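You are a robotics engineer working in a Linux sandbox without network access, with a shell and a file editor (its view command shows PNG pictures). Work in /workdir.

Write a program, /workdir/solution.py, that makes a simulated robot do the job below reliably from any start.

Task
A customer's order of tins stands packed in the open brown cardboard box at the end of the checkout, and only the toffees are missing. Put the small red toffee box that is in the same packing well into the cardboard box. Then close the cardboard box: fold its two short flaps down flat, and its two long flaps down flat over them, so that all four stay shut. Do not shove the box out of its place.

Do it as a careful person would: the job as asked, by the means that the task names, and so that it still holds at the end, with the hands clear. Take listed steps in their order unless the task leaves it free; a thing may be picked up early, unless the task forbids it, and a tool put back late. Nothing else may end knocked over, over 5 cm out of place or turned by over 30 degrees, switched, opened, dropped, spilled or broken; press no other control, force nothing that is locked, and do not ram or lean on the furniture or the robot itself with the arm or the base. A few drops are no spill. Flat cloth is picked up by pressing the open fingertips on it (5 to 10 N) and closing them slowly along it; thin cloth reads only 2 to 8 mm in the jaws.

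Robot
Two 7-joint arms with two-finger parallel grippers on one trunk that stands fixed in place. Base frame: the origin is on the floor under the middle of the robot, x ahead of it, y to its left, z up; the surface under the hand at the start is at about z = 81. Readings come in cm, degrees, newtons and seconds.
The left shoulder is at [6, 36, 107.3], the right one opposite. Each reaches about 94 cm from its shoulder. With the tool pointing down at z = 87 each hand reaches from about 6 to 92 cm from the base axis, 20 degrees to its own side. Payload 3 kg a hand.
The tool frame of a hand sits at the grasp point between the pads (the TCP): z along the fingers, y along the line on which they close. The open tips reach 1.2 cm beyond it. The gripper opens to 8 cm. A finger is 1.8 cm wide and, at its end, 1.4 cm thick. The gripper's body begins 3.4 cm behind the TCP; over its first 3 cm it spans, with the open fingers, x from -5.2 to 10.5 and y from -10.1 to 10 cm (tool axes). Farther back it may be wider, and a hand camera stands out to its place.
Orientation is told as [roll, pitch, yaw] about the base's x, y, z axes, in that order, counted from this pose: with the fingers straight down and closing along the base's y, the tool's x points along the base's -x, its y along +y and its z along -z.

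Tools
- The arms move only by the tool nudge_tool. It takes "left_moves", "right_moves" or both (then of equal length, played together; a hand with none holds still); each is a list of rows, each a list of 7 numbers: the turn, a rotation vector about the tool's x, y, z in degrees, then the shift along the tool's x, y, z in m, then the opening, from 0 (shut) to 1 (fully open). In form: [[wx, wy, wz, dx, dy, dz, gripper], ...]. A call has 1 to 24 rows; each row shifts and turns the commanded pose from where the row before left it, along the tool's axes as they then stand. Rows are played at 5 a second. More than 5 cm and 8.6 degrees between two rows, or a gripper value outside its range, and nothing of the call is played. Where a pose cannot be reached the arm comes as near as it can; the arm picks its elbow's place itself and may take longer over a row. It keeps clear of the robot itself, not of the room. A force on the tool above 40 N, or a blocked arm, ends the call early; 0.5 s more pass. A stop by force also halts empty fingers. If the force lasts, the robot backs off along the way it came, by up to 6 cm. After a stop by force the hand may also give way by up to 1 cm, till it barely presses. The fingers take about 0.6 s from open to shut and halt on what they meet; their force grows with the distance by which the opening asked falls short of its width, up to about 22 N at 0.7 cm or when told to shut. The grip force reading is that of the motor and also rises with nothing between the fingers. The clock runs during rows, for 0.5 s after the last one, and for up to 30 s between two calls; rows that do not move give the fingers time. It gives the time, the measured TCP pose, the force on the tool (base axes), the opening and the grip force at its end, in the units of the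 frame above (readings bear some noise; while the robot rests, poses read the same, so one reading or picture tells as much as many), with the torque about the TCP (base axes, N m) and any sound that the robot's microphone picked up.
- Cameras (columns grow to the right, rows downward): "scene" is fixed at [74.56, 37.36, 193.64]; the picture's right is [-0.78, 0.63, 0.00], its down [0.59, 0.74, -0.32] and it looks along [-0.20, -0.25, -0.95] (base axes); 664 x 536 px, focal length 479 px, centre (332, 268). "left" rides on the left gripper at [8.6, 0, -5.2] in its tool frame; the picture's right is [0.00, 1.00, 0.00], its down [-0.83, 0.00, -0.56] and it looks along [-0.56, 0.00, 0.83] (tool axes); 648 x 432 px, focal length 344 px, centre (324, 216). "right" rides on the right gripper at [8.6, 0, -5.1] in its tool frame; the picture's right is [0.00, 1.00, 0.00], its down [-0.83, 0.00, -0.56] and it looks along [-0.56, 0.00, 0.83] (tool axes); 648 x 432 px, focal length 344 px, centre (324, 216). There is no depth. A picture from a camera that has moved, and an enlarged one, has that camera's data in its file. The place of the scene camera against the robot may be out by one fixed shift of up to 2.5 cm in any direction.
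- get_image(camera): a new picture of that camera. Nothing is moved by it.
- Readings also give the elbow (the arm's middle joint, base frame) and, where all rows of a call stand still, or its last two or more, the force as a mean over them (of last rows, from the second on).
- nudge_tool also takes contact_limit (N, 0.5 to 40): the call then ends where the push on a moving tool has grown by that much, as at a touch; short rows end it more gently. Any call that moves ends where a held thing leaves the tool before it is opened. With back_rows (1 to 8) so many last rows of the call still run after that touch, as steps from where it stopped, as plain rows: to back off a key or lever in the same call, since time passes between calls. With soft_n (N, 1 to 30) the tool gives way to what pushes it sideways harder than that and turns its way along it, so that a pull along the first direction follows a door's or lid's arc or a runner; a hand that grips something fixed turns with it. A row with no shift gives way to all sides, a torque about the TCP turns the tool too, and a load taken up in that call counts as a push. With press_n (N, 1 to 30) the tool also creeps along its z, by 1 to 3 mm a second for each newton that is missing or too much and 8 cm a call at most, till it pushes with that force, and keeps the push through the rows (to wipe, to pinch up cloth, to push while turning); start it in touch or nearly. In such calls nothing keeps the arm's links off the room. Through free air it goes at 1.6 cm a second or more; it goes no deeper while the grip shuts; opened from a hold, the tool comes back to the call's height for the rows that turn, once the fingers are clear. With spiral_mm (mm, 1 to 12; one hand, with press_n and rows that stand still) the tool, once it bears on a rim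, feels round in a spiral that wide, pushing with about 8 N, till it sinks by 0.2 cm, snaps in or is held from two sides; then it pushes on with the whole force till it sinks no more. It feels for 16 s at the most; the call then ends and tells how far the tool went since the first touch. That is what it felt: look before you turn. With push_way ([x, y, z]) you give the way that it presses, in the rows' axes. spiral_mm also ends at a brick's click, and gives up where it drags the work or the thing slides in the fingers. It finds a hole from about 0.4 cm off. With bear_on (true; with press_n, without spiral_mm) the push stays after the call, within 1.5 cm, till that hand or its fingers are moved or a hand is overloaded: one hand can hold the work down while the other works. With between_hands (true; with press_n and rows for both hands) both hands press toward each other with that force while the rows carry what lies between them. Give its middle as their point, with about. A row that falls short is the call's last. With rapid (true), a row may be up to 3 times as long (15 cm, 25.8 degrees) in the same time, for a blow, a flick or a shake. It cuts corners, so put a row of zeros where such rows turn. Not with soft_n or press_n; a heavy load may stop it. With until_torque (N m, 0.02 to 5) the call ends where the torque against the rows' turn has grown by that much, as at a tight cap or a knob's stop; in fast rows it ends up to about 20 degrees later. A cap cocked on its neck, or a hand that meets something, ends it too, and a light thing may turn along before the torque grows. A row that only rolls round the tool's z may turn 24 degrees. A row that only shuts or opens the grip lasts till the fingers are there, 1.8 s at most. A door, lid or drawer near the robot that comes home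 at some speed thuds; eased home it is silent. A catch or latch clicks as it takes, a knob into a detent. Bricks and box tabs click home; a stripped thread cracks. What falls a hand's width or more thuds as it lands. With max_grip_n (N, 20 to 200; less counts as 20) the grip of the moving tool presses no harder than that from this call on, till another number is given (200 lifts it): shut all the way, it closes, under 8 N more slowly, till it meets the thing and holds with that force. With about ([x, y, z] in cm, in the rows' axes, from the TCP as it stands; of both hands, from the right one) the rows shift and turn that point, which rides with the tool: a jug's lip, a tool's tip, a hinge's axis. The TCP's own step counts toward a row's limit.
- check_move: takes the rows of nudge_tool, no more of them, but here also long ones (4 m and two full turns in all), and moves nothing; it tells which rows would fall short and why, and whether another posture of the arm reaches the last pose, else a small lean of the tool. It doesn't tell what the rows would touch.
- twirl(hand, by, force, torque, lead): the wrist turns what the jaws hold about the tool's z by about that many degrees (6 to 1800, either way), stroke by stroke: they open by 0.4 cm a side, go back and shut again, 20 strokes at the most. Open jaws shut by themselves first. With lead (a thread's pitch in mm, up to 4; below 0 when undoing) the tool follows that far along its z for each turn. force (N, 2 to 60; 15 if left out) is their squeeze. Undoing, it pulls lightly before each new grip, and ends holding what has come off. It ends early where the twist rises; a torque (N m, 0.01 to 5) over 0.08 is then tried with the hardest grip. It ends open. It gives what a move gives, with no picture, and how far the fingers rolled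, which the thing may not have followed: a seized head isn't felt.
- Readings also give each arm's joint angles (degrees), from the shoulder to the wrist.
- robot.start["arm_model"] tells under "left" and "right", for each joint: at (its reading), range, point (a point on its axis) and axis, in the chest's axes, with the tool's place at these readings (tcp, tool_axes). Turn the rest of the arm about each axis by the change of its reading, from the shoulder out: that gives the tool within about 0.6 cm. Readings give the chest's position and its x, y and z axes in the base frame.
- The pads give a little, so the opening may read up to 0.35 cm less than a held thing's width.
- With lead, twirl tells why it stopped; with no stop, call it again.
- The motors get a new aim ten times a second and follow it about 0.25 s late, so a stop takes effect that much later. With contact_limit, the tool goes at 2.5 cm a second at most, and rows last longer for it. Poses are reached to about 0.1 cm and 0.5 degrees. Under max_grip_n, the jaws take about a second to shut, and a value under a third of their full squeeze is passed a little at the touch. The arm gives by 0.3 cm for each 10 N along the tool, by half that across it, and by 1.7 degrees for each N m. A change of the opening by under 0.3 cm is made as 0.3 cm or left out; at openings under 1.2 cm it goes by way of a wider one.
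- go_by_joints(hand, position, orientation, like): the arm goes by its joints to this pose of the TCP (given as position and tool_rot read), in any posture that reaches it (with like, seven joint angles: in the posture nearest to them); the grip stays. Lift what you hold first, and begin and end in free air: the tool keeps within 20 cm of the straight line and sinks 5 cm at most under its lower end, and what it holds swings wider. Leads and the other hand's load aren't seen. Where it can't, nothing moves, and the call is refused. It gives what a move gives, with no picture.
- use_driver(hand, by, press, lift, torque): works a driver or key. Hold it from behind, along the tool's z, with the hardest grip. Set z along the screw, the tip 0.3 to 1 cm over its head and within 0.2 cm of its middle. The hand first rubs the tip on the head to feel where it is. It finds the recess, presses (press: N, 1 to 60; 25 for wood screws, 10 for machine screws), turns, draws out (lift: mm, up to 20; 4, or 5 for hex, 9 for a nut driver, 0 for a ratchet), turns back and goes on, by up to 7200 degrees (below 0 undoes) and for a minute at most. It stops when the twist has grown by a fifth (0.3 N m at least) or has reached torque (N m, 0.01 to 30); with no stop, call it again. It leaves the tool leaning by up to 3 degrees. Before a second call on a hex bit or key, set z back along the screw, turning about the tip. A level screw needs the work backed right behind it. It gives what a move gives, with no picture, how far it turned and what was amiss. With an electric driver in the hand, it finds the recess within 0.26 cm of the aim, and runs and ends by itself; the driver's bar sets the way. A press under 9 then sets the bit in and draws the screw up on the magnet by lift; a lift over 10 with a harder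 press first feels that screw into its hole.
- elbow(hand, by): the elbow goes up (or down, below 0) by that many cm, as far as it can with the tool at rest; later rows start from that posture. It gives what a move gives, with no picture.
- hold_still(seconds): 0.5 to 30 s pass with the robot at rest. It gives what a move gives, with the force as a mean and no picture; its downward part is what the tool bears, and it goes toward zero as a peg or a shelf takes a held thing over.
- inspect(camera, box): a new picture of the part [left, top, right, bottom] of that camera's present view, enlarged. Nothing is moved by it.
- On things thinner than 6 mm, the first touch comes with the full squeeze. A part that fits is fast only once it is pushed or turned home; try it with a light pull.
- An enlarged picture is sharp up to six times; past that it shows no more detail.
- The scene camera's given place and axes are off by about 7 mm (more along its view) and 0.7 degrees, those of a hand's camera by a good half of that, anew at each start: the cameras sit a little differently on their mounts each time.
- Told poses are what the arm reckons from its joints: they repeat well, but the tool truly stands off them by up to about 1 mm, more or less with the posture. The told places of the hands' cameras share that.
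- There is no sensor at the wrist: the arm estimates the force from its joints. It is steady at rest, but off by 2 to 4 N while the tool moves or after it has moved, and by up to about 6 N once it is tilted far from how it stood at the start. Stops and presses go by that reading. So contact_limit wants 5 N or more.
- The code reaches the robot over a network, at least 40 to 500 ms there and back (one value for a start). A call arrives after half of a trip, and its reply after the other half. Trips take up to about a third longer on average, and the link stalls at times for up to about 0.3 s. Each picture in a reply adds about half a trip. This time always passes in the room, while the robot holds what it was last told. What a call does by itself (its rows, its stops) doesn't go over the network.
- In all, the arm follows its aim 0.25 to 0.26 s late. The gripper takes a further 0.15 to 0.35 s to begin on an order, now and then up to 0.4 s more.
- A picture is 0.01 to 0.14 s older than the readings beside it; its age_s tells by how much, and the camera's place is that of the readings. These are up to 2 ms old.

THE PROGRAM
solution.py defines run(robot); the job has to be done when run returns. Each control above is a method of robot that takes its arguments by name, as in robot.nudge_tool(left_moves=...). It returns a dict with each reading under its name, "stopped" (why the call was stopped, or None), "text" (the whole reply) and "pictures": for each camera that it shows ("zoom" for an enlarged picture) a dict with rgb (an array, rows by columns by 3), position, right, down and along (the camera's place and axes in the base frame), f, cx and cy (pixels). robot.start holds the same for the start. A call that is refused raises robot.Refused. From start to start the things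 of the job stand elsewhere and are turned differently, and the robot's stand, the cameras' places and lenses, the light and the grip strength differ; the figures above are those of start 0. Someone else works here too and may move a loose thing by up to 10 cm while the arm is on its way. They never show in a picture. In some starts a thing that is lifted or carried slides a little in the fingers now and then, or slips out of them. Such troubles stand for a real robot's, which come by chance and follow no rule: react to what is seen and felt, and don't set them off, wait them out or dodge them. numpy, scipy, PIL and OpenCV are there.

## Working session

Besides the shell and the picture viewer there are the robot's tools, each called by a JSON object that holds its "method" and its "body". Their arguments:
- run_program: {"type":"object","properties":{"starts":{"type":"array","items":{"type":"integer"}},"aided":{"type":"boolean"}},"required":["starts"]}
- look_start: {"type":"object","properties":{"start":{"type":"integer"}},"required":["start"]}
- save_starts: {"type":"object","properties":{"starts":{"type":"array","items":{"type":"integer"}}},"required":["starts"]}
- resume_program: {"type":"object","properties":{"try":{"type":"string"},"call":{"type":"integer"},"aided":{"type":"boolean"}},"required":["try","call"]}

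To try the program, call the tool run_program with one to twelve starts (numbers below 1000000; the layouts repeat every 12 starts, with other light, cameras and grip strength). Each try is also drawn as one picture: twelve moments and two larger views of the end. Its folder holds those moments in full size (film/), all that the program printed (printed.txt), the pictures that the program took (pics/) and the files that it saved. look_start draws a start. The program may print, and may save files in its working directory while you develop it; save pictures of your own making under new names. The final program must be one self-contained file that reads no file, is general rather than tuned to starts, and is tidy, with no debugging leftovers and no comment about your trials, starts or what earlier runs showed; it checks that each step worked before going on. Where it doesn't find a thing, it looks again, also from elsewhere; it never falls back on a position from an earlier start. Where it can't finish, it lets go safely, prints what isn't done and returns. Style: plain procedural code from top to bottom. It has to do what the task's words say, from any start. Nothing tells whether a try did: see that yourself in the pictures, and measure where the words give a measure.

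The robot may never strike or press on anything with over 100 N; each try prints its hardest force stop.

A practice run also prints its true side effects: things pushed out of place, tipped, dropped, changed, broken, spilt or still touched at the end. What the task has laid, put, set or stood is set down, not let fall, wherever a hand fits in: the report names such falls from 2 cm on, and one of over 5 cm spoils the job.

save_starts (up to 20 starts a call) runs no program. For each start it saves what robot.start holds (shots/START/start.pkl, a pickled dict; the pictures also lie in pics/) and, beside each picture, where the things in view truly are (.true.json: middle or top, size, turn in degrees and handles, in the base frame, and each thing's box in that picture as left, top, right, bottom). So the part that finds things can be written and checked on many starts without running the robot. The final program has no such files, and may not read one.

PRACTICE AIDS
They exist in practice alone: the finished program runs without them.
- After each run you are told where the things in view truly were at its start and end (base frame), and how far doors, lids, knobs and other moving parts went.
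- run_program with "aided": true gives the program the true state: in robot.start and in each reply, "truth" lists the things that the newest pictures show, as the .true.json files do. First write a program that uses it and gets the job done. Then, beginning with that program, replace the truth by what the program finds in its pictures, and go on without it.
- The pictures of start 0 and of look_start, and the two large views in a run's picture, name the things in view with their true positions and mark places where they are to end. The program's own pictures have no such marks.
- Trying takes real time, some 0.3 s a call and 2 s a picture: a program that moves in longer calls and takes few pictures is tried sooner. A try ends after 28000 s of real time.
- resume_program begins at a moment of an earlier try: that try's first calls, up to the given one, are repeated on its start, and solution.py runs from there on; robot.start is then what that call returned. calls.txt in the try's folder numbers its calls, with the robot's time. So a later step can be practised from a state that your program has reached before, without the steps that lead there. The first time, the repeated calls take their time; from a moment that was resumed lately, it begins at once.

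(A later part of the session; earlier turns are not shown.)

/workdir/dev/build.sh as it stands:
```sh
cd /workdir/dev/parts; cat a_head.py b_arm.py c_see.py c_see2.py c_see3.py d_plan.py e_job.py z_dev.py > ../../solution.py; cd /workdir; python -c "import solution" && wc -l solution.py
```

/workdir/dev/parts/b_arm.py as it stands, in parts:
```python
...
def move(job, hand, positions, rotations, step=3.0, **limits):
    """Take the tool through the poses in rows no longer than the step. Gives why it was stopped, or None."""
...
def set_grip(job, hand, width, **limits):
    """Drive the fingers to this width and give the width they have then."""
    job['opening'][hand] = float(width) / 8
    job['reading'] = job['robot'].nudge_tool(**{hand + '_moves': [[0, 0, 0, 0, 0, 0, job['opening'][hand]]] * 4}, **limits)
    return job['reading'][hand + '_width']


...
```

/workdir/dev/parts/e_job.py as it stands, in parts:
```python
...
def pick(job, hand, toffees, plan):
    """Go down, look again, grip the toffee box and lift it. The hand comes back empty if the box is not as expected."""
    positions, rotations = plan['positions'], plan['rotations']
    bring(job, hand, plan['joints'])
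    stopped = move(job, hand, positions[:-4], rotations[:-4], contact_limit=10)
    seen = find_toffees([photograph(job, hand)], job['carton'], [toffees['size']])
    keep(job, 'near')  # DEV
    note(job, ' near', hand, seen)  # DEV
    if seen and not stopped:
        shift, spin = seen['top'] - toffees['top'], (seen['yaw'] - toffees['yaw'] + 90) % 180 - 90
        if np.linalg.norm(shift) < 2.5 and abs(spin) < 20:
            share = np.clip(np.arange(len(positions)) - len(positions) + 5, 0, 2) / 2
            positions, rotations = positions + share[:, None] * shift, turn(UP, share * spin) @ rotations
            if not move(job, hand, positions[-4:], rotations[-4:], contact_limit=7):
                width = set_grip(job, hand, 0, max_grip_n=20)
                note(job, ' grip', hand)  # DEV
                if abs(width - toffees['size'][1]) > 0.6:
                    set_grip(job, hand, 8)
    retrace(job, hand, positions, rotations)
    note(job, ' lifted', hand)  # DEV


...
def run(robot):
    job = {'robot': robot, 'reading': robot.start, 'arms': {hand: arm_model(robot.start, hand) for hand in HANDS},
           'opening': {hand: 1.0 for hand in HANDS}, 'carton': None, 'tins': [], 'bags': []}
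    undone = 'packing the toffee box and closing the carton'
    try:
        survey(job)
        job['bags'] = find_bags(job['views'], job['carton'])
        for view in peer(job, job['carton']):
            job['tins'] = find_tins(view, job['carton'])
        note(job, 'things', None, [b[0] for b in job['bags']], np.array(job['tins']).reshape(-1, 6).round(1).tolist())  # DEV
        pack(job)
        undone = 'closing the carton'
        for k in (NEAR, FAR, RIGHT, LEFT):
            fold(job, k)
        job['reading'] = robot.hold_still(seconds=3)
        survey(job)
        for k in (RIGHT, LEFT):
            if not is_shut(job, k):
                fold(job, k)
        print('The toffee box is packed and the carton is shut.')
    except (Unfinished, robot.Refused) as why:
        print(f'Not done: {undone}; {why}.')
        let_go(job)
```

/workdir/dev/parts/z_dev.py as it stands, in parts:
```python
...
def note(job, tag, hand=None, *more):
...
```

{"method": "run_program", "body": {"starts": [48,49,50,51,52,53,54,55,56,57,58,59], "aided": true}}

```text
start 48: the program crashed; ended at 0 s after 0 calls; force stops 0; side effects: none; picture: runs/010_start48/film.png
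truly, at the start (base frame, cm): toffee box middle [62.0, 2.0, 87.0], turned 153.0 degrees; cardboard box middle [66.1, 27.3, 92.3], turned 2.0 degrees; sixth cardboard box right flap middle [85.4, 28.0, 110.6], turned to 5.0 degrees (shut -90.0, open 60.0); sixth cardboard box left flap middle [46.6, 26.6, 110.5], turned to 7.0 degrees (shut -90.0, open 60.0); sixth cardboard box front flap middle [66.7, 12.9, 111.0], turned to 6.0 degrees (shut -90.0, open 60.0); sixth cardboard box back flap middle [65.6, 41.5, 111.0], turned to 4.0 degrees (shut -90.0, open 60.0)
truly, at the end (base frame, cm): toffee box middle [62.0, 2.0, 87.0], turned 153.0 degrees; cardboard box middle [66.1, 27.3, 92.3], turned 2.0 degrees; sixth cardboard box right flap middle [85.4, 28.0, 110.6], turned to 5.0 degrees (shut -90.0, open 60.0); sixth cardboard box left flap middle [46.6, 26.6, 110.5], turned to 7.0 degrees (shut -90.0, open 60.0); sixth cardboard box front flap middle [66.7, 12.9, 111.0], turned to 6.0 degrees (shut -90.0, open 60.0); sixth cardboard box back flap middle [65.6, 41.5, 111.0], turned to 4.0 degrees (shut -90.0, open 60.0)
truly, parts that move: sixth cardboard box right flap turns from -90 (shut) to 60 (open) degrees: 5 at the start, 5 to 5 on the way, 5 at the end; sixth cardboard box left flap turns from -90 (shut) to 60 (open) degrees: 7 at the start, 7 to 7 on the way, 7 at the end; sixth cardboard box front flap turns from -90 (shut) to 60 (open) degrees: 6 at the start, 6 to 6 on the way, 6 at the end; sixth cardboard box back flap turns from -90 (shut) to 60 (open) degrees: 4 at the start, 4 to 4 on the way, 4 at the end
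Traceback (most recent call last):
  File "solution.py", line 921, in run
    survey(job)
    ~~~~~~^^^^^
  File "solution.py", line 747, in survey
    park(job)
    ~~~~^^^^^
  File "solution.py", line 729, in park
    bring(job, hand, PARKED)
    ~~~~~^^^^^^^^^^^^^^^^^^^
  File "solution.py", line 322, in bring
    if travel(job, hand, joints) and travel(job, hand, joints):
       ~~~~~~^^^^^^^^^^^^^^^^^^^
  File "solution.py", line 305, in travel
    extra = [finger_balls(job['reading'][hand + '_width'])] + [job['held']] * holding(job, hand)
                                                               ~~~^^^^^^^^
KeyError: 'held'

start 49: the program crashed; ended at 0 s after 0 calls; force stops 0; side effects: none; picture: runs/010_start49/film.png
truly, at the start (base frame, cm): toffee box middle [59.4, -15.5, 87.0], turned 165.0 degrees; cardboard box middle [67.4, 9.1, 92.3], turned -5.0 degrees; sixth cardboard box right flap middle [86.6, 7.4, 110.6], turned to 5.0 degrees (shut -90.0, open 60.0); sixth cardboard box left flap middle [47.9, 10.9, 110.5], turned to 7.0 degrees (shut -90.0, open 60.0); sixth cardboard box front flap middle [66.1, -5.2, 111.0], turned to 6.0 degrees (shut -90.0, open 60.0); sixth cardboard box back flap middle [68.7, 23.2, 111.0], turned to 4.0 degrees (shut -90.0, open 60.0)
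truly, at the end (base frame, cm): toffee box middle [59.4, -15.5, 87.0], turned 165.0 degrees; cardboard box middle [67.4, 9.1, 92.3], turned -5.0 degrees; sixth cardboard box right flap middle [86.6, 7.4, 110.6], turned to 5.0 degrees (shut -90.0, open 60.0); sixth cardboard box left flap middle [47.9, 10.9, 110.5], turned to 7.0 degrees (shut -90.0, open 60.0); sixth cardboard box front flap middle [66.1, -5.2, 111.0], turned to 6.0 degrees (shut -90.0, open 60.0); sixth cardboard box back flap middle [68.7, 23.2, 111.0], turned to 4.0 degrees (shut -90.0, open 60.0)
truly, parts that move: sixth cardboard box right flap turns from -90 (shut) to 60 (open) degrees: 5 at the start, 5 to 5 on the way, 5 at the end; sixth cardboard box left flap turns from -90 (shut) to 60 (open) degrees: 7 at the start, 7 to 7 on the way, 7 at the end; sixth cardboard box front flap turns from -90 (shut) to 60 (open) degrees: 6 at the start, 6 to 6 on the way, 6 at the end; sixth cardboard box back flap turns from -90 (shut) to 60 (open) degrees: 4 at the start, 4 to 4 on the way, 4 at the end
Traceback (most recent call last):
  File "solution.py", line 921, in run
    survey(job)
    ~~~~~~^^^^^
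  File "solution.py", line 747, in survey
    park(job)
    ~~~~^^^^^
  File "solution.py", line 729, in park
    bring(job, hand, PARKED)
    ~~~~~^^^^^^^^^^^^^^^^^^^
  File "solution.py", line 322, in bring
    if travel(job, hand, joints) and travel(job, hand, joints):
       ~~~~~~^^^^^^^^^^^^^^^^^^^
  File "solution.py", line 305, in travel
    extra = [finger_balls(job['reading'][hand + '_width'])] + [job['held']] * holding(job, hand)
                                                               ~~~^^^^^^^^
KeyError: 'held'

start 50: the program crashed; ended at 0 s after 0 calls; force stops 0; side effects: none; picture: runs/010_start50/film.png
truly, at the start (base frame, cm): toffee box middle [60.1, -19.3, 87.0], turned -44.0 degrees; cardboard box middle [65.7, 14.3, 92.3], turned -5.0 degrees; sixth cardboard box right flap middle [84.9, 12.6, 110.6], turned to 5.0 degrees (shut -90.0, open 60.0); sixth cardboard box left flap middle [46.2, 16.1, 110.5], turned to 7.0 degrees (shut -90.0, open 60.0); sixth cardboard box front flap middle [64.4, 0.0, 111.0], turned to 6.0 degrees (shut -90.0, open 60.0); sixth cardboard box back flap middle [67.0, 28.5, 111.0], turned to 4.0 degrees (shut -90.0, open 60.0)
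truly, at the end (base frame, cm): toffee box middle [60.1, -19.3, 87.0], turned -44.0 degrees; cardboard box middle [65.7, 14.3, 92.3], turned -5.0 degrees; sixth cardboard box right flap middle [84.9, 12.6, 110.6], turned to 5.0 degrees (shut -90.0, open 60.0); sixth cardboard box left flap middle [46.2, 16.1, 110.5], turned to 7.0 degrees (shut -90.0, open 60.0); sixth cardboard box front flap middle [64.4, 0.0, 111.0], turned to 6.0 degrees (shut -90.0, open 60.0); sixth cardboard box back flap middle [67.0, 28.5, 111.0], turned to 4.0 degrees (shut -90.0, open 60.0)
truly, parts that move: sixth cardboard box right flap turns from -90 (shut) to 60 (open) degrees: 5 at the start, 5 to 5 on the way, 5 at the end; sixth cardboard box left flap turns from -90 (shut) to 60 (open) degrees: 7 at the start, 7 to 7 on the way, 7 at the end; sixth cardboard box front flap turns from -90 (shut) to 60 (open) degrees: 6 at the start, 6 to 6 on the way, 6 at the end; sixth cardboard box back flap turns from -90 (shut) to 60 (open) degrees: 4 at the start, 4 to 4 on the way, 4 at the end
Traceback (most recent call last):
  File "solution.py", line 921, in run
    survey(job)
    ~~~~~~^^^^^
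  File "solution.py", line 747, in survey
    park(job)
    ~~~~^^^^^
  File "solution.py", line 729, in park
    bring(job, hand, PARKED)
    ~~~~~^^^^^^^^^^^^^^^^^^^
  File "solution.py", line 322, in bring
    if travel(job, hand, joints) and travel(job, hand, joints):
       ~~~~~~^^^^^^^^^^^^^^^^^^^
  File "solution.py", line 305, in travel
    extra = [finger_balls(job['reading'][hand + '_width'])] + [job['held']] * holding(job, hand)
                                                               ~~~^^^^^^^^
KeyError: 'held'

start 51: the program crashed; ended at 0 s after 0 calls; force stops 0; side effects: none; picture: runs/010_start51/film.png
truly, at the start (base frame, cm): toffee box middle [54.3, -14.0, 87.0], turned -101.0 degrees; cardboard box middle [67.6, 16.7, 92.3], turned 5.0 degrees; sixth cardboard box right flap middle [86.8, 18.4, 110.6], turned to 5.0 degrees (shut -90.0, open 60.0); sixth cardboard box left flap middle [48.1, 15.0, 110.5], turned to 7.0 degrees (shut -90.0, open 60.0); sixth cardboard box front flap middle [68.8, 2.4, 111.0], turned to 6.0 degrees (shut -90.0, open 60.0); sixth cardboard box back flap middle [66.4, 30.8, 111.0], turned to 4.0 degrees (shut -90.0, open 60.0)
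truly, at the end (base frame, cm): toffee box middle [54.3, -14.0, 87.0], turned -101.0 degrees; cardboard box middle [67.6, 16.7, 92.3], turned 5.0 degrees; sixth cardboard box right flap middle [86.8, 18.4, 110.6], turned to 5.0 degrees (shut -90.0, open 60.0); sixth cardboard box left flap middle [48.1, 15.0, 110.5], turned to 7.0 degrees (shut -90.0, open 60.0); sixth cardboard box front flap middle [68.8, 2.4, 111.0], turned to 6.0 degrees (shut -90.0, open 60.0); sixth cardboard box back flap middle [66.4, 30.8, 111.0], turned to 4.0 degrees (shut -90.0, open 60.0)
truly, parts that move: sixth cardboard box right flap turns from -90 (shut) to 60 (open) degrees: 5 at the start, 5 to 5 on the way, 5 at the end; sixth cardboard box left flap turns from -90 (shut) to 60 (open) degrees: 7 at the start, 7 to 7 on the way, 7 at the end; sixth cardboard box front flap turns from -90 (shut) to 60 (open) degrees: 6 at the start, 6 to 6 on the way, 6 at the end; sixth cardboard box back flap turns from -90 (shut) to 60 (open) degrees: 4 at the start, 4 to 4 on the way, 4 at the end
Traceback (most recent call last):
  File "solution.py", line 921, in run
    survey(job)
    ~~~~~~^^^^^
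  File "solution.py", line 747, in survey
    park(job)
    ~~~~^^^^^
  File "solution.py", line 729, in park
    bring(job, hand, PARKED)
    ~~~~~^^^^^^^^^^^^^^^^^^^
  File "solution.py", line 322, in bring
    if travel(job, hand, joints) and travel(job, hand, joints):
       ~~~~~~^^^^^^^^^^^^^^^^^^^
  File "solution.py", line 305, in travel
    extra = [finger_balls(job['reading'][hand + '_width'])] + [job['held']] * holding(job, hand)
                                                               ~~~^^^^^^^^
KeyError: 'held'

start 52: the program crashed; ended at 0 s after 0 calls; force stops 0; side effects: none; picture: runs/010_start52/film.png
truly, at the start (base frame, cm): toffee box middle [61.4, -20.3, 87.0], turned -179.0 degrees; cardboard box middle [70.9, 18.1, 92.3], turned -4.0 degrees; sixth cardboard box right flap middle [90.1, 16.6, 110.6], turned to 5.0 degrees (shut -90.0, open 60.0); sixth cardboard box left flap middle [51.4, 19.5, 110.5], turned to 7.0 degrees (shut -90.0, open 60.0); sixth cardboard box front flap middle [69.8, 3.7, 111.0], turned to 6.0 degrees (shut -90.0, open 60.0); sixth cardboard box back flap middle [71.9, 32.2, 111.0], turned to 4.0 degrees (shut -90.0, open 60.0)
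truly, at the end (base frame, cm): toffee box middle [61.4, -20.3, 87.0], turned -179.0 degrees; cardboard box middle [70.9, 18.1, 92.3], turned -4.0 degrees; sixth cardboard box right flap middle [90.1, 16.6, 110.6], turned to 5.0 degrees (shut -90.0, open 60.0); sixth cardboard box left flap middle [51.4, 19.5, 110.5], turned to 7.0 degrees (shut -90.0, open 60.0); sixth cardboard box front flap middle [69.8, 3.7, 111.0], turned to 6.0 degrees (shut -90.0, open 60.0); sixth cardboard box back flap middle [71.9, 32.2, 111.0], turned to 4.0 degrees (shut -90.0, open 60.0)
truly, parts that move: sixth cardboard box right flap turns from -90 (shut) to 60 (open) degrees: 5 at the start, 5 to 5 on the way, 5 at the end; sixth cardboard box left flap turns from -90 (shut) to 60 (open) degrees: 7 at the start, 7 to 7 on the way, 7 at the end; sixth cardboard box front flap turns from -90 (shut) to 60 (open) degrees: 6 at the start, 6 to 6 on the way, 6 at the end; sixth cardboard box back flap turns from -90 (shut) to 60 (open) degrees: 4 at the start, 4 to 4 on the way, 4 at the end
Traceback (most recent call last):
  File "solution.py", line 921, in run
    survey(job)
    ~~~~~~^^^^^
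  File "solution.py", line 747, in survey
    park(job)
    ~~~~^^^^^
  File "solution.py", line 729, in park
    bring(job, hand, PARKED)
    ~~~~~^^^^^^^^^^^^^^^^^^^
  File "solution.py", line 322, in bring
    if travel(job, hand, joints) and travel(job, hand, joints):
       ~~~~~~^^^^^^^^^^^^^^^^^^^
  File "solution.py", line 305, in travel
    extra = [finger_balls(job['reading'][hand + '_width'])] + [job['held']] * holding(job, hand)
                                                               ~~~^^^^^^^^
KeyError: 'held'

start 53: the program crashed; ended at 0 s after 0 calls; force stops 0; side effects: none; picture: runs/010_start53/film.png
truly, at the start (base frame, cm): toffee box middle [48.0, -13.0, 87.0], turned -112.0 degrees; cardboard box middle [70.4, 6.6, 92.3], turned -7.0 degrees; sixth cardboard box right flap middle [89.5, 4.4, 110.6], turned to 5.0 degrees (shut -90.0, open 60.0); sixth cardboard box left flap middle [51.0, 8.9, 110.5], turned to 7.0 degrees (shut -90.0, open 60.0); sixth cardboard box front flap middle [68.7, -7.7, 111.0], turned to 6.0 degrees (shut -90.0, open 60.0); sixth cardboard box back flap middle [72.0, 20.7, 111.0], turned to 4.0 degrees (shut -90.0, open 60.0); folded carrier middle [51.6, -55.0, 108.9], turned -7.0 degrees
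truly, at the end (base frame, cm): toffee box middle [48.0, -13.0, 87.0], turned -112.0 degrees; cardboard box middle [70.4, 6.6, 92.3], turned -7.0 degrees; sixth cardboard box right flap middle [89.5, 4.4, 110.6], turned to 5.0 degrees (shut -90.0, open 60.0); sixth cardboard box left flap middle [51.0, 8.9, 110.5], turned to 7.0 degrees (shut -90.0, open 60.0); sixth cardboard box front flap middle [68.7, -7.7, 111.0], turned to 6.0 degrees (shut -90.0, open 60.0); sixth cardboard box back flap middle [72.0, 20.7, 111.0], turned to 4.0 degrees (shut -90.0, open 60.0); folded carrier middle [51.6, -55.0, 108.9], turned -7.0 degrees
truly, parts that move: sixth cardboard box right flap turns from -90 (shut) to 60 (open) degrees: 5 at the start, 5 to 5 on the way, 5 at the end; sixth cardboard box left flap turns from -90 (shut) to 60 (open) degrees: 7 at the start, 7 to 7 on the way, 7 at the end; sixth cardboard box front flap turns from -90 (shut) to 60 (open) degrees: 6 at the start, 6 to 6 on the way, 6 at the end; sixth cardboard box back flap turns from -90 (shut) to 60 (open) degrees: 4 at the start, 4 to 4 on the way, 4 at the end
Traceback (most recent call last):
  File "solution.py", line 921, in run
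    survey(job)
    ~~~~~~^^^^^
  File "solution.py", line 747, in survey
    park(job)
    ~~~~^^^^^
  File "solution.py", line 729, in park
    bring(job, hand, PARKED)
    ~~~~~^^^^^^^^^^^^^^^^^^^
  File "solution.py", line 322, in bring
    if travel(job, hand, joints) and travel(job, hand, joints):
       ~~~~~~^^^^^^^^^^^^^^^^^^^
  File "solution.py", line 305, in travel
    extra = [finger_balls(job['reading'][hand + '_width'])] + [job['held']] * holding(job, hand)
                                                               ~~~^^^^^^^^
KeyError: 'held'

start 54: the program crashed; ended at 0 s after 0 calls; force stops 0; side effects: none; picture: runs/010_start54/film.png
truly, at the start (base frame, cm): toffee box middle [55.5, -32.9, 87.0], turned 102.0 degrees; cardboard box middle [64.0, 1.6, 92.3], turned -1.0 degrees; sixth cardboard box right flap middle [83.3, 1.2, 110.6], turned to 5.0 degrees (shut -90.0, open 60.0); sixth cardboard box left flap middle [44.5, 2.1, 110.5], turned to 7.0 degrees (shut -90.0, open 60.0); sixth cardboard box front flap middle [63.6, -12.8, 111.0], turned to 6.0 degrees (shut -90.0, open 60.0); sixth cardboard box back flap middle [64.3, 15.8, 111.0], turned to 4.0 degrees (shut -90.0, open 60.0); folded carrier middle [51.1, -53.3, 108.9], turned -2.0 degrees
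truly, at the end (base frame, cm): toffee box middle [55.5, -32.9, 87.0], turned 102.0 degrees; cardboard box middle [64.0, 1.6, 92.3], turned -1.0 degrees; sixth cardboard box right flap middle [83.3, 1.2, 110.6], turned to 5.0 degrees (shut -90.0, open 60.0); sixth cardboard box left flap middle [44.5, 2.1, 110.5], turned to 7.0 degrees (shut -90.0, open 60.0); sixth cardboard box front flap middle [63.6, -12.8, 111.0], turned to 6.0 degrees (shut -90.0, open 60.0); sixth cardboard box back flap middle [64.3, 15.8, 111.0], turned to 4.0 degrees (shut -90.0, open 60.0); folded carrier middle [51.1, -53.3, 108.9], turned -2.0 degrees
truly, parts that move: sixth cardboard box right flap turns from -90 (shut) to 60 (open) degrees: 5 at the start, 5 to 5 on the way, 5 at the end; sixth cardboard box left flap turns from -90 (shut) to 60 (open) degrees: 7 at the start, 7 to 7 on the way, 7 at the end; sixth cardboard box front flap turns from -90 (shut) to 60 (open) degrees: 6 at the start, 6 to 6 on the way, 6 at the end; sixth cardboard box back flap turns from -90 (shut) to 60 (open) degrees: 4 at the start, 4 to 4 on the way, 4 at the end
Traceback (most recent call last):
  File "solution.py", line 921, in run
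    survey(job)
    ~~~~~~^^^^^
  File "solution.py", line 747, in survey
    park(job)
    ~~~~^^^^^
  File "solution.py", line 729, in park
    bring(job, hand, PARKED)
    ~~~~~^^^^^^^^^^^^^^^^^^^
  File "solution.py", line 322, in bring
    if travel(job, hand, joints) and travel(job, hand, joints):
       ~~~~~~^^^^^^^^^^^^^^^^^^^
  File "solution.py", line 305, in travel
    extra = [finger_balls(job['reading'][hand + '_width'])] + [job['held']] * holding(job, hand)
                                                               ~~~^^^^^^^^
KeyError: 'held'

start 55: the program crashed; ended at 0 s after 0 calls; force stops 0; side effects: none; picture: runs/010_start55/film.png
truly, at the start (base frame, cm): toffee box middle [43.3, -30.4, 87.0], turned 120.0 degrees; cardboard box middle [64.3, -4.4, 92.3], turned -4.0 degrees; sixth cardboard box right flap middle [83.6, -5.7, 110.6], turned to 5.0 degrees (shut -90.0, open 60.0); sixth cardboard box left flap middle [44.8, -3.0, 110.5], turned to 7.0 degrees (shut -90.0, open 60.0); sixth cardboard box front flap middle [63.3, -18.7, 111.0], turned to 6.0 degrees (shut -90.0, open 60.0); sixth cardboard box back flap middle [65.3, 9.8, 111.0], turned to 4.0 degrees (shut -90.0, open 60.0); folded carrier middle [49.1, -56.2, 108.9], turned -4.0 degrees; folded carrier middle [49.0, -58.1, 108.9], turned -4.0 degrees; folded carrier middle [48.8, -60.0, 108.9], turned -4.0 degrees; folded carrier middle [48.7, -61.9, 108.9], turned -4.0 degrees
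truly, at the end (base frame, cm): toffee box middle [43.3, -30.4, 87.0], turned 120.0 degrees; cardboard box middle [64.3, -4.4, 92.3], turned -4.0 degrees; sixth cardboard box right flap middle [83.6, -5.7, 110.6], turned to 5.0 degrees (shut -90.0, open 60.0); sixth cardboard box left flap middle [44.8, -3.0, 110.5], turned to 7.0 degrees (shut -90.0, open 60.0); sixth cardboard box front flap middle [63.3, -18.7, 111.0], turned to 6.0 degrees (shut -90.0, open 60.0); sixth cardboard box back flap middle [65.3, 9.8, 111.0], turned to 4.0 degrees (shut -90.0, open 60.0); folded carrier middle [49.1, -56.2, 108.9], turned -4.0 degrees; folded carrier middle [49.0, -58.1, 108.9], turned -4.0 degrees; folded carrier middle [48.8, -60.0, 108.9], turned -4.0 degrees; folded carrier middle [48.7, -61.9, 108.9], turned -4.0 degrees
truly, parts that move: sixth cardboard box right flap turns from -90 (shut) to 60 (open) degrees: 5 at the start, 5 to 5 on the way, 5 at the end; sixth cardboard box left flap turns from -90 (shut) to 60 (open) degrees: 7 at the start, 7 to 7 on the way, 7 at the end; sixth cardboard box front flap turns from -90 (shut) to 60 (open) degrees: 6 at the start, 6 to 6 on the way, 6 at the end; sixth cardboard box back flap turns from -90 (shut) to 60 (open) degrees: 4 at the start, 4 to 4 on the way, 4 at the end
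Traceback (most recent call last):
  File "solution.py", line 921, in run
    survey(job)
    ~~~~~~^^^^^
  File "solution.py", line 747, in survey
    park(job)
    ~~~~^^^^^
  File "solution.py", line 729, in park
    bring(job, hand, PARKED)
    ~~~~~^^^^^^^^^^^^^^^^^^^
  File "solution.py", line 322, in bring
    if travel(job, hand, joints) and travel(job, hand, joints):
       ~~~~~~^^^^^^^^^^^^^^^^^^^
  File "solution.py", line 305, in travel
    extra = [finger_balls(job['reading'][hand + '_width'])] + [job['held']] * holding(job, hand)
                                                               ~~~^^^^^^^^
KeyError: 'held'

start 56: the program crashed; ended at 0 s after 0 calls; force stops 0; side effects: none; picture: runs/010_start56/film.png
truly, at the start (base frame, cm): toffee box middle [42.5, -30.1, 87.0], turned 41.0 degrees; cardboard box middle [63.7, -10.2, 92.3], turned -7.0 degrees; sixth cardboard box right flap middle [82.8, -12.5, 110.6], turned to 5.0 degrees (shut -90.0, open 60.0); sixth cardboard box left flap middle [44.3, -7.9, 110.5], turned to 7.0 degrees (shut -90.0, open 60.0); sixth cardboard box front flap middle [62.0, -24.5, 111.0], turned to 6.0 degrees (shut -90.0, open 60.0); sixth cardboard box back flap middle [65.4, 3.9, 111.0], turned to 4.0 degrees (shut -90.0, open 60.0); folded carrier middle [46.3, -59.1, 108.9], turned -7.0 degrees
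truly, at the end (base frame, cm): toffee box middle [42.5, -30.1, 87.0], turned 41.0 degrees; cardboard box middle [63.7, -10.2, 92.3], turned -7.0 degrees; sixth cardboard box right flap middle [82.8, -12.5, 110.6], turned to 5.0 degrees (shut -90.0, open 60.0); sixth cardboard box left flap middle [44.3, -7.9, 110.5], turned to 7.0 degrees (shut -90.0, open 60.0); sixth cardboard box front flap middle [62.0, -24.5, 111.0], turned to 6.0 degrees (shut -90.0, open 60.0); sixth cardboard box back flap middle [65.4, 3.9, 111.0], turned to 4.0 degrees (shut -90.0, open 60.0); folded carrier middle [46.3, -59.1, 108.9], turned -7.0 degrees
truly, parts that move: sixth cardboard box right flap turns from -90 (shut) to 60 (open) degrees: 5 at the start, 5 to 5 on the way, 5 at the end; sixth cardboard box left flap turns from -90 (shut) to 60 (open) degrees: 7 at the start, 7 to 7 on the way, 7 at the end; sixth cardboard box front flap turns from -90 (shut) to 60 (open) degrees: 6 at the start, 6 to 6 on the way, 6 at the end; sixth cardboard box back flap turns from -90 (shut) to 60 (open) degrees: 4 at the start, 4 to 4 on the way, 4 at the end
Traceback (most recent call last):
  File "solution.py", line 921, in run
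    survey(job)
    ~~~~~~^^^^^
  File "solution.py", line 747, in survey
    park(job)
    ~~~~^^^^^
  File "solution.py", line 729, in park
    bring(job, hand, PARKED)
    ~~~~~^^^^^^^^^^^^^^^^^^^
  File "solution.py", line 322, in bring
    if travel(job, hand, joints) and travel(job, hand, joints):
       ~~~~~~^^^^^^^^^^^^^^^^^^^
  File "solution.py", line 305, in travel
    extra = [finger_balls(job['reading'][hand + '_width'])] + [job['held']] * holding(job, hand)
                                                               ~~~^^^^^^^^
KeyError: 'held'

start 57: the program crashed; ended at 0 s after 0 calls; force stops 0; side effects: none; picture: runs/010_start57/film.png
truly, at the start (base frame, cm): toffee box middle [65.7, -21.2, 87.0], turned 109.0 degrees; cardboard box middle [72.7, 1.0, 92.3], turned -4.0 degrees; sixth cardboard box right flap middle [92.0, -0.3, 110.6], turned to 5.0 degrees (shut -90.0, open 60.0); sixth cardboard box left flap middle [53.2, 2.3, 110.5], turned to 7.0 degrees (shut -90.0, open 60.0); sixth cardboard box front flap middle [71.7, -13.4, 111.0], turned to 6.0 degrees (shut -90.0, open 60.0); sixth cardboard box back flap middle [73.7, 15.2, 111.0], turned to 4.0 degrees (shut -90.0, open 60.0)
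truly, at the end (base frame, cm): toffee box middle [65.7, -21.2, 87.0], turned 109.0 degrees; cardboard box middle [72.7, 1.0, 92.3], turned -4.0 degrees; sixth cardboard box right flap middle [92.0, -0.3, 110.6], turned to 5.0 degrees (shut -90.0, open 60.0); sixth cardboard box left flap middle [53.2, 2.3, 110.5], turned to 7.0 degrees (shut -90.0, open 60.0); sixth cardboard box front flap middle [71.7, -13.4, 111.0], turned to 6.0 degrees (shut -90.0, open 60.0); sixth cardboard box back flap middle [73.7, 15.2, 111.0], turned to 4.0 degrees (shut -90.0, open 60.0)
truly, parts that move: sixth cardboard box right flap turns from -90 (shut) to 60 (open) degrees: 5 at the start, 5 to 5 on the way, 5 at the end; sixth cardboard box left flap turns from -90 (shut) to 60 (open) degrees: 7 at the start, 7 to 7 on the way, 7 at the end; sixth cardboard box front flap turns from -90 (shut) to 60 (open) degrees: 6 at the start, 6 to 6 on the way, 6 at the end; sixth cardboard box back flap turns from -90 (shut) to 60 (open) degrees: 4 at the start, 4 to 4 on the way, 4 at the end
Traceback (most recent call last):
  File "solution.py", line 921, in run
    survey(job)
    ~~~~~~^^^^^
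  File "solution.py", line 747, in survey
    park(job)
    ~~~~^^^^^
  File "solution.py", line 729, in park
    bring(job, hand, PARKED)
    ~~~~~^^^^^^^^^^^^^^^^^^^
  File "solution.py", line 322, in bring
    if travel(job, hand, joints) and travel(job, hand, joints):
       ~~~~~~^^^^^^^^^^^^^^^^^^^
  File "solution.py", line 305, in travel
    extra = [finger_balls(job['reading'][hand + '_width'])] + [job['held']] * holding(job, hand)
                                                               ~~~^^^^^^^^
KeyError: 'held'

start 58: the program crashed; ended at 0 s after 0 calls; force stops 0; side effects: none; picture: runs/010_start58/film.png
truly, at the start (base frame, cm): toffee box middle [50.6, -16.0, 87.0], turned 128.0 degrees; cardboard box middle [68.6, 16.6, 92.3], turned -3.0 degrees; sixth cardboard box right flap middle [87.9, 15.7, 110.6], turned to 5.0 degrees (shut -90.0, open 60.0); sixth cardboard box left flap middle [49.1, 17.6, 110.5], turned to 7.0 degrees (shut -90.0, open 60.0); sixth cardboard box front flap middle [67.9, 2.2, 111.0], turned to 6.0 degrees (shut -90.0, open 60.0); sixth cardboard box back flap middle [69.3, 30.8, 111.0], turned to 4.0 degrees (shut -90.0, open 60.0)
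truly, at the end (base frame, cm): toffee box middle [50.6, -16.0, 87.0], turned 128.0 degrees; cardboard box middle [68.6, 16.6, 92.3], turned -3.0 degrees; sixth cardboard box right flap middle [87.9, 15.7, 110.6], turned to 5.0 degrees (shut -90.0, open 60.0); sixth cardboard box left flap middle [49.1, 17.6, 110.5], turned to 7.0 degrees (shut -90.0, open 60.0); sixth cardboard box front flap middle [67.9, 2.2, 111.0], turned to 6.0 degrees (shut -90.0, open 60.0); sixth cardboard box back flap middle [69.3, 30.8, 111.0], turned to 4.0 degrees (shut -90.0, open 60.0)
truly, parts that move: sixth cardboard box right flap turns from -90 (shut) to 60 (open) degrees: 5 at the start, 5 to 5 on the way, 5 at the end; sixth cardboard box left flap turns from -90 (shut) to 60 (open) degrees: 7 at the start, 7 to 7 on the way, 7 at the end; sixth cardboard box front flap turns from -90 (shut) to 60 (open) degrees: 6 at the start, 6 to 6 on the way, 6 at the end; sixth cardboard box back flap turns from -90 (shut) to 60 (open) degrees: 4 at the start, 4 to 4 on the way, 4 at the end
Traceback (most recent call last):
  File "solution.py", line 921, in run
    survey(job)
    ~~~~~~^^^^^
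  File "solution.py", line 747, in survey
    park(job)
    ~~~~^^^^^
  File "solution.py", line 729, in park
    bring(job, hand, PARKED)
    ~~~~~^^^^^^^^^^^^^^^^^^^
  File "solution.py", line 322, in bring
    if travel(job, hand, joints) and travel(job, hand, joints):
       ~~~~~~^^^^^^^^^^^^^^^^^^^
  File "solution.py", line 305, in travel
    extra = [finger_balls(job['reading'][hand + '_width'])] + [job['held']] * holding(job, hand)
                                                               ~~~^^^^^^^^
KeyError: 'held'

start 59: the program crashed; ended at 0 s after 0 calls; force stops 0; side effects: none; picture: runs/010_start59/film.png
truly, at the start (base frame, cm): toffee box middle [53.6, -6.8, 87.0], turned 109.0 degrees; cardboard box middle [67.5, 23.0, 92.3], turned 4.0 degrees; sixth cardboard box right flap middle [86.7, 24.3, 110.6], turned to 5.0 degrees (shut -90.0, open 60.0); sixth cardboard box left flap middle [48.0, 21.6, 110.5], turned to 7.0 degrees (shut -90.0, open 60.0); sixth cardboard box front flap middle [68.4, 8.6, 111.0], turned to 6.0 degrees (shut -90.0, open 60.0); sixth cardboard box back flap middle [66.5, 37.1, 111.0], turned to 4.0 degrees (shut -90.0, open 60.0)
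truly, at the end (base frame, cm): toffee box middle [53.6, -6.8, 87.0], turned 109.0 degrees; cardboard box middle [67.5, 23.0, 92.3], turned 4.0 degrees; sixth cardboard box right flap middle [86.7, 24.3, 110.6], turned to 5.0 degrees (shut -90.0, open 60.0); sixth cardboard box left flap middle [48.0, 21.6, 110.5], turned to 7.0 degrees (shut -90.0, open 60.0); sixth cardboard box front flap middle [68.4, 8.6, 111.0], turned to 6.0 degrees (shut -90.0, open 60.0); sixth cardboard box back flap middle [66.5, 37.1, 111.0], turned to 4.0 degrees (shut -90.0, open 60.0)
truly, parts that move: sixth cardboard box right flap turns from -90 (shut) to 60 (open) degrees: 5 at the start, 5 to 5 on the way, 5 at the end; sixth cardboard box left flap turns from -90 (shut) to 60 (open) degrees: 7 at the start, 7 to 7 on the way, 7 at the end; sixth cardboard box front flap turns from -90 (shut) to 60 (open) degrees: 6 at the start, 6 to 6 on the way, 6 at the end; sixth cardboard box back flap turns from -90 (shut) to 60 (open) degrees: 4 at the start, 4 to 4 on the way, 4 at the end
Traceback (most recent call last):
  File "solution.py", line 921, in run
    survey(job)
    ~~~~~~^^^^^
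  File "solution.py", line 747, in survey
    park(job)
    ~~~~^^^^^
  File "solution.py", line 729, in park
    bring(job, hand, PARKED)
    ~~~~~^^^^^^^^^^^^^^^^^^^
  File "solution.py", line 322, in bring
    if travel(job, hand, joints) and travel(job, hand, joints):
       ~~~~~~^^^^^^^^^^^^^^^^^^^
  File "solution.py", line 305, in travel
    extra = [finger_balls(job['reading'][hand + '_width'])] + [job['held']] * holding(job, hand)
                                                               ~~~^^^^^^^^
KeyError: 'held'
```

```bash
cd /workdir; sed -i "s/'carton': None, 'tins': \[\], 'bags': \[\]}/'carton': None, 'tins': [], 'bags': [], 'held': None}/" dev/parts/e_job.py; bash dev/build.sh; python -m pyflakes solution.py 2>&1 | head; rm -rf runs/010_*
```

```text
972 solution.py
python3.13: No module named pyflakes
```

{"method": "run_program", "body": {"starts": [49], "aided": true}}

```text
start 49: the program ran to its end; ended at 279 s after 81 calls; force stops 0; side effects: none; picture: runs/011_start49/film.png
truly, at the start (base frame, cm): toffee box middle [59.4, -15.5, 87.0], turned 165.0 degrees; cardboard box middle [67.4, 9.1, 92.3], turned -5.0 degrees; sixth cardboard box right flap middle [86.6, 7.4, 110.6], turned to 5.0 degrees (shut -90.0, open 60.0); sixth cardboard box left flap middle [47.9, 10.9, 110.5], turned to 7.0 degrees (shut -90.0, open 60.0); sixth cardboard box front flap middle [66.1, -5.2, 111.0], turned to 6.0 degrees (shut -90.0, open 60.0); sixth cardboard box back flap middle [68.7, 23.2, 111.0], turned to 4.0 degrees (shut -90.0, open 60.0)
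truly, at the end (base frame, cm): toffee box middle [70.0, 9.0, 87.6], turned 145.0 degrees; cardboard box middle [67.4, 9.1, 92.3], turned -5.0 degrees; sixth cardboard box right flap middle [79.2, 8.1, 103.7], turned to -90.0 degrees (shut -90.0, open 60.0); sixth cardboard box left flap middle [55.6, 10.2, 103.7], turned to -90.0 degrees (shut -90.0, open 60.0); sixth cardboard box front flap middle [66.8, 2.3, 104.2], turned to -90.0 degrees (shut -90.0, open 60.0); sixth cardboard box back flap middle [68.0, 16.0, 104.2], turned to -90.0 degrees (shut -90.0, open 60.0)
truly, parts that move: sixth cardboard box right flap turns from -90 (shut) to 60 (open) degrees: 5 at the start, -90 to 5 on the way, -90 at the end; sixth cardboard box left flap turns from -90 (shut) to 60 (open) degrees: 7 at the start, -90 to 36.7 on the way, -90 at the end; sixth cardboard box front flap turns from -90 (shut) to 60 (open) degrees: 6 at the start, -90 to 6.1 on the way, -90 at the end; sixth cardboard box back flap turns from -90 (shut) to 60 (open) degrees: 4 at the start, -90 to 4.1 on the way, -90 at the end
The toffee box is packed and the carton is shut.
```

```bash
cd /workdir; cut -c1-230 runs/011_start49/log.txt
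```

```text
[5] survey | C[67.4  9.1 -5.1  7.   5.   6.   4. ] T[59.4, -15.5, 87.0] y165.0 t0 [67.1  9.3 -5.2  5.9  6.   6.7  3.7] 0.91
[5] peer [67.1  9.3] hand=left score=1.5 room=15.4
[12] things [array([ 50., -71., 109.])] [[13.2, 7.6, 87.1, 3.9, 3.9, 5.5], [-12.9, 7.9, 87.1, 3.8, 3.7, 5.5], [13.2, -8.5, 87.1, 3.7, 3.7, 5.5], [-12.9, -8.4, 87.1, 3.7, 3.6, 5.5]]
[12] toffees {'top': array([ 59.1, -15.2,  93. ]), 'yaw': np.float64(167.35494112328706), 'size': array([ 8. ,  3.2, 12. ]), 'match': np.float64(0.8989857429636978)}
[12] pack hand=left tilt=18.0 aside=36.0 room=2.4 score=1.6 score=1.4 room=2.4 cant=-15.0 swivel=-60.0
[12] swing 0 36.0 hand=right score=2.5 room=3.1 lean=0.0 offset=0.0 roll=-90.0 swivel=0.0
[34]  arc r [ 37.7  12.  114.8] F[-2.2  0.4  1. ] w7.99 | C[67.4  9.1 -5.1 36.7  5.   6.   4. ] [0. 0. 0.]
[40] survey [67.3  9.3 -5.1 35.5  6.   6.7  3.8] 0.91
[40] toffees {'top': array([ 59.2, -15.3,  93. ]), 'yaw': np.float64(166.112288832006), 'size': array([ 8. ,  3.2, 12. ]), 'match': np.float64(0.9035876879725854)}
[40] pack hand=left tilt=18.0 aside=35.5 room=2.5 score=1.7 score=1.5 room=2.5 cant=-15.0 swivel=-60.0
[62]  near l [ 59.1 -17.  103. ] F[-0.8 -0.8 -0.1] w7.99 {'top': array([ 59.5, -15.7,  93. ]), 'yaw': np.float64(-15.48717503726323), 'size': array([ 8. ,  3.2, 12. ]), 'match': np.float64(0.77312256293367)}
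[72]  grip l [ 59.5 -15.7  91.2] F[-0.3 -0.5  2. ] w3.41 T[59.5, -15.1, 87.2] y162.0 t7
[74]   stop l [ 59.2 -16.9 101.5] F[-0.6  0.1 -0.9] w1.92 T[58.2, -16.0, 87.0] y163.0 t0 STOP:stopped in row 7 (left hand): the held thing left the tool; 
[78]  lifted l [ 58.8 -18.9 133. ] F[-1.1 -0.4 -1. ] w0.0
[83] survey [67.3  9.3 -5.2 35.4  6.1  6.6  3.9] 0.92
[83] toffees {'top': array([ 58. , -15.8,  93. ]), 'yaw': np.float64(164.27227240198135), 'size': array([ 8. ,  3.2, 12. ]), 'match': np.float64(0.9028867710029329)}
[83] pack hand=left tilt=0.0 aside=35.4 room=3.0 score=2.2 score=2.2 room=3.2 cant=15.0 swivel=-60.0
[106]  near l [ 57.7 -17.6 103. ] F[ 0.1  0.3 -0.7] w7.99 {'top': array([ 58.3, -16.1,  93. ]), 'yaw': np.float64(164.39092658378917), 'size': array([ 8. ,  3.2, 12. ]), 'match': np.float64(0.8151193644627732)}
[115]  grip l [ 58.3 -16.1  91. ] F[-0.4 -0.7  2.4] w3.36
[120]  lifted l [ 57.5 -19.6 132.9] F[-0.8  0.3 -1.7] w3.17 T[59.3, -20.4, 129.2] y170.0 t30
[120]  travel l [ 57.5 -19.6 132.9] F[-0.8  0.3 -1.7] w3.17 2 4.0
[143]   stop l [70.3  9.  91.7] F[-1.8 -0.6 -0.2] w3.14 T[70.1, 9.0, 87.6] y145.0 t1 STOP:stopped in row 12 (left hand): the force on the tool changed
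[143]  set l [70.3  9.  91.7] F[-1.8 -0.6 -0.2] w3.14 STOP:stopped in row 12 (left hand): the force on the tool changed [ 0.  -0.   0.1]
[154] survey [67.3  9.3 -5.2 35.6  6.   6.8  3.8] 0.9
[154] toffees {'top': array([69.8,  9.2, 93.6]), 'yaw': np.float64(146.70133034488433), 'size': array([ 8. ,  3.2, 12. ]), 'match': np.float64(0.9178425811394788)}
[154] swing 0 -90.0 hand=right score=1.9 room=2.2 lean=17.6 offset=0.0 roll=-90.0 swivel=0.0
[181]   stop r [ 64.5   9.6 105.1] F[-0.3  0.6  2.7] w7.99 | C[ 67.4   9.1  -5.1 -90.    5.    6.    4. ] STOP:stopped in row 12 (right hand): the force on the tool change
[181]  arc r [ 64.5   9.6 105.1] F[-0.3  0.6  2.7] w7.99 STOP:stopped in row 12 (right hand): the force on the tool change [-0.1  0.  -0.1]
[187] survey [ 67.2   9.2  -5.1 -90.    5.9   6.7   3.5] 0.92
[187] swing 1 -90.0 hand=left score=1.0 room=1.6 lean=27.5 offset=0.0 roll=-90.0 swivel=0.0
[211]   stop l [ 69.9   8.9 105.2] F[-1.7  1.5  2.9] w7.99 | C[ 67.4   9.1  -5.1 -90.  -90.    6.1   4. ] STOP:stopped in row 13 (left hand): the force on the tool changed heard=thud
[211]  arc l [ 69.9   8.9 105.2] F[-1.7  1.5  2.9] w7.99 STOP:stopped in row 13 (left hand): the force on the tool changed heard=thud [-0.  -0.1  0. ]
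[217] survey [ 67.2   9.3  -5.1 -90.  -90.    6.6   3.9] 0.94
[217] swing 2 -90.0 hand=right score=1.9 room=2.1 lean=0.0 offset=3.7 roll=90.0 swivel=0.0
[239]   stop r [ 70.9  11.1 106.1] F[0.  0.8 2.9] w7.97 | C[ 67.4   9.1  -5.1 -90.  -90.  -90.    4.1] STOP:stopped in row 13 (right hand): the force on the tool change
[239]  arc r [ 70.9  11.1 106.1] F[0.  0.8 2.9] w7.97 STOP:stopped in row 13 (right hand): the force on the tool change [-0.  -0.   0.1]
[245] survey [ 67.2   9.2  -5.2 -90.  -90.  -88.9   4.3] 0.93
[245] swing 3 -90.0 hand=left score=2.4 room=2.8 lean=0.0 offset=0.0 roll=-90.0 swivel=0.0
[267]   stop l [ 67.    7.  105.6] F[-0.2  0.5  1.2] w7.99 | C[ 67.4   9.1  -5.1 -90.  -90.  -90.  -90. ] STOP:stopped in row 13 (left hand): the force on the tool changed heard=thud
[267]  arc l [ 67.    7.  105.6] F[-0.2  0.5  1.2] w7.99 STOP:stopped in row 13 (left hand): the force on the tool changed heard=thud [ 0.   0.1 -0. ]
[272] survey [ 67.2   9.4  -5.5 -90.  -90.  -89.2 -89.5] 0.97
[278] survey [ 67.2   9.3  -5.4 -90.  -90.  -89.  -89.3] 0.97
```

```bash
cd /workdir; grep -E "pack|plans|grip|LOST|down" runs/009_start45/printed.txt | cut -c1-330; for d in runs/00[89]*; do echo $d $(grep -E "plans" $d/printed.txt | grep -o "cant=[-0-9.]*") $(grep -E " grip" $d/printed.txt | grep -o "w[0-9.]*.*" | cut -c1-60); done; sed -n 14,32p runs/011_start49/calls.txt; ls runs/011_start49/film
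```

```text
[4] pack hand=right tilt=-18.0 aside=53.0 room=2.2 score=1.7 score=2.9 room=4.6 cant=0.0 swivel=60.0
[28]  plans score=2.9 room=4.6 cant=0.0 swivel=60.0 score=2.3 room=2.2
[40]  down r [ 65.7 -21.2  91. ] F[-1.  -1.7 -0.9] w8.0
[43]  grip r [ 65.7 -21.2  91. ] F[-1.  -1.7  0. ] w3.15
[49]  LOST r [ 65.6 -24.8 125. ] F[-1.1  0.1 -0.4] w0.99 T[57.5, -28.0, 82.6] y109.0 t90 STOP:stopped in row 22 (right hand): the held thing left the tool heard=thud ht joints allow a turn about the tool's z of: [220.0, -140.0]
[51]  LOST r [ 65.6 -24.8 125. ] F[-1.6 -0.3 -0.3] w0.0
runs/008_start1 cant=15.0 w3.16 T[59.6, -14.5, 87.2] y165.0 t13
runs/008_start5 cant=15.0 w3.22 T[47.3, -12.7, 87.2] y-112.0 t11
runs/008_start8 cant=0.0 w3.15
runs/008_start9 cant=-15.0 w3.23
runs/009_start36 cant=0.0 w3.15
runs/009_start37 cant=-15.0 w3.19 T[59.6, -14.6, 87.2] y164.0 t12
runs/009_start38 cant=0.0 w3.16
runs/009_start39 cant=0.0 w3.15
runs/009_start40 cant=0.0 w3.15
runs/009_start41 cant=0.0 w3.14
runs/009_start42 cant=0.0 w3.15
runs/009_start43 cant=0.0 w3.12 T[43.2, -30.6, 87.0] y120.0 t0
runs/009_start44 cant=0.0 w3.16
runs/009_start45 cant=0.0 w3.15
runs/009_start46 cant=0.0 w3.15
runs/009_start47 cant=0.0 w3.15
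14 39.7 s get_image
15 40.1 s get_image
16 40.5 s get_image
17 49.5 s go_by_joints
18 62.5 s nudge_tool
19 62.7 s get_image
20 68.5 s nudge_tool
21 71.9 s nudge_tool
22 73.8 s nudge_tool
23 77.7 s nudge_tool
24 79.8 s nudge_tool
25 83.3 s go_by_joints
26 83.5 s get_image
27 83.9 s get_image
28 84.3 s get_image
29 92.9 s go_by_joints
30 105.9 s nudge_tool
31 106.1 s get_image
32 111.8 s nudge_tool
00_0s.png
01_24s.png
02_39s.png
03_63s.png
04_80s.png
05_93s.png
06_120s.png
07_149s.png
08_187s.png
09_236s.png
10_263s.png
11_279s.png
```

```bash
cd /workdir; python - <<'EOF'
s=open('dev/parts/e_job.py').read()
s=s.replace("""                if abs(width - toffees['size'][1]) > 0.6:
                    set_grip(job, hand, 8)
""","""                if abs(width - toffees['size'][1]) > 0.6:
                    set_grip(job, hand, 8)
                move(job, hand, positions[-2:-1], rotations[-2:-1], step=0.5)
                note(job, ' up', hand)  # DEV
""")
open('dev/parts/e_job.py','w').write(s)
EOF
bash dev/build.sh
```

```text
974 solution.py
```

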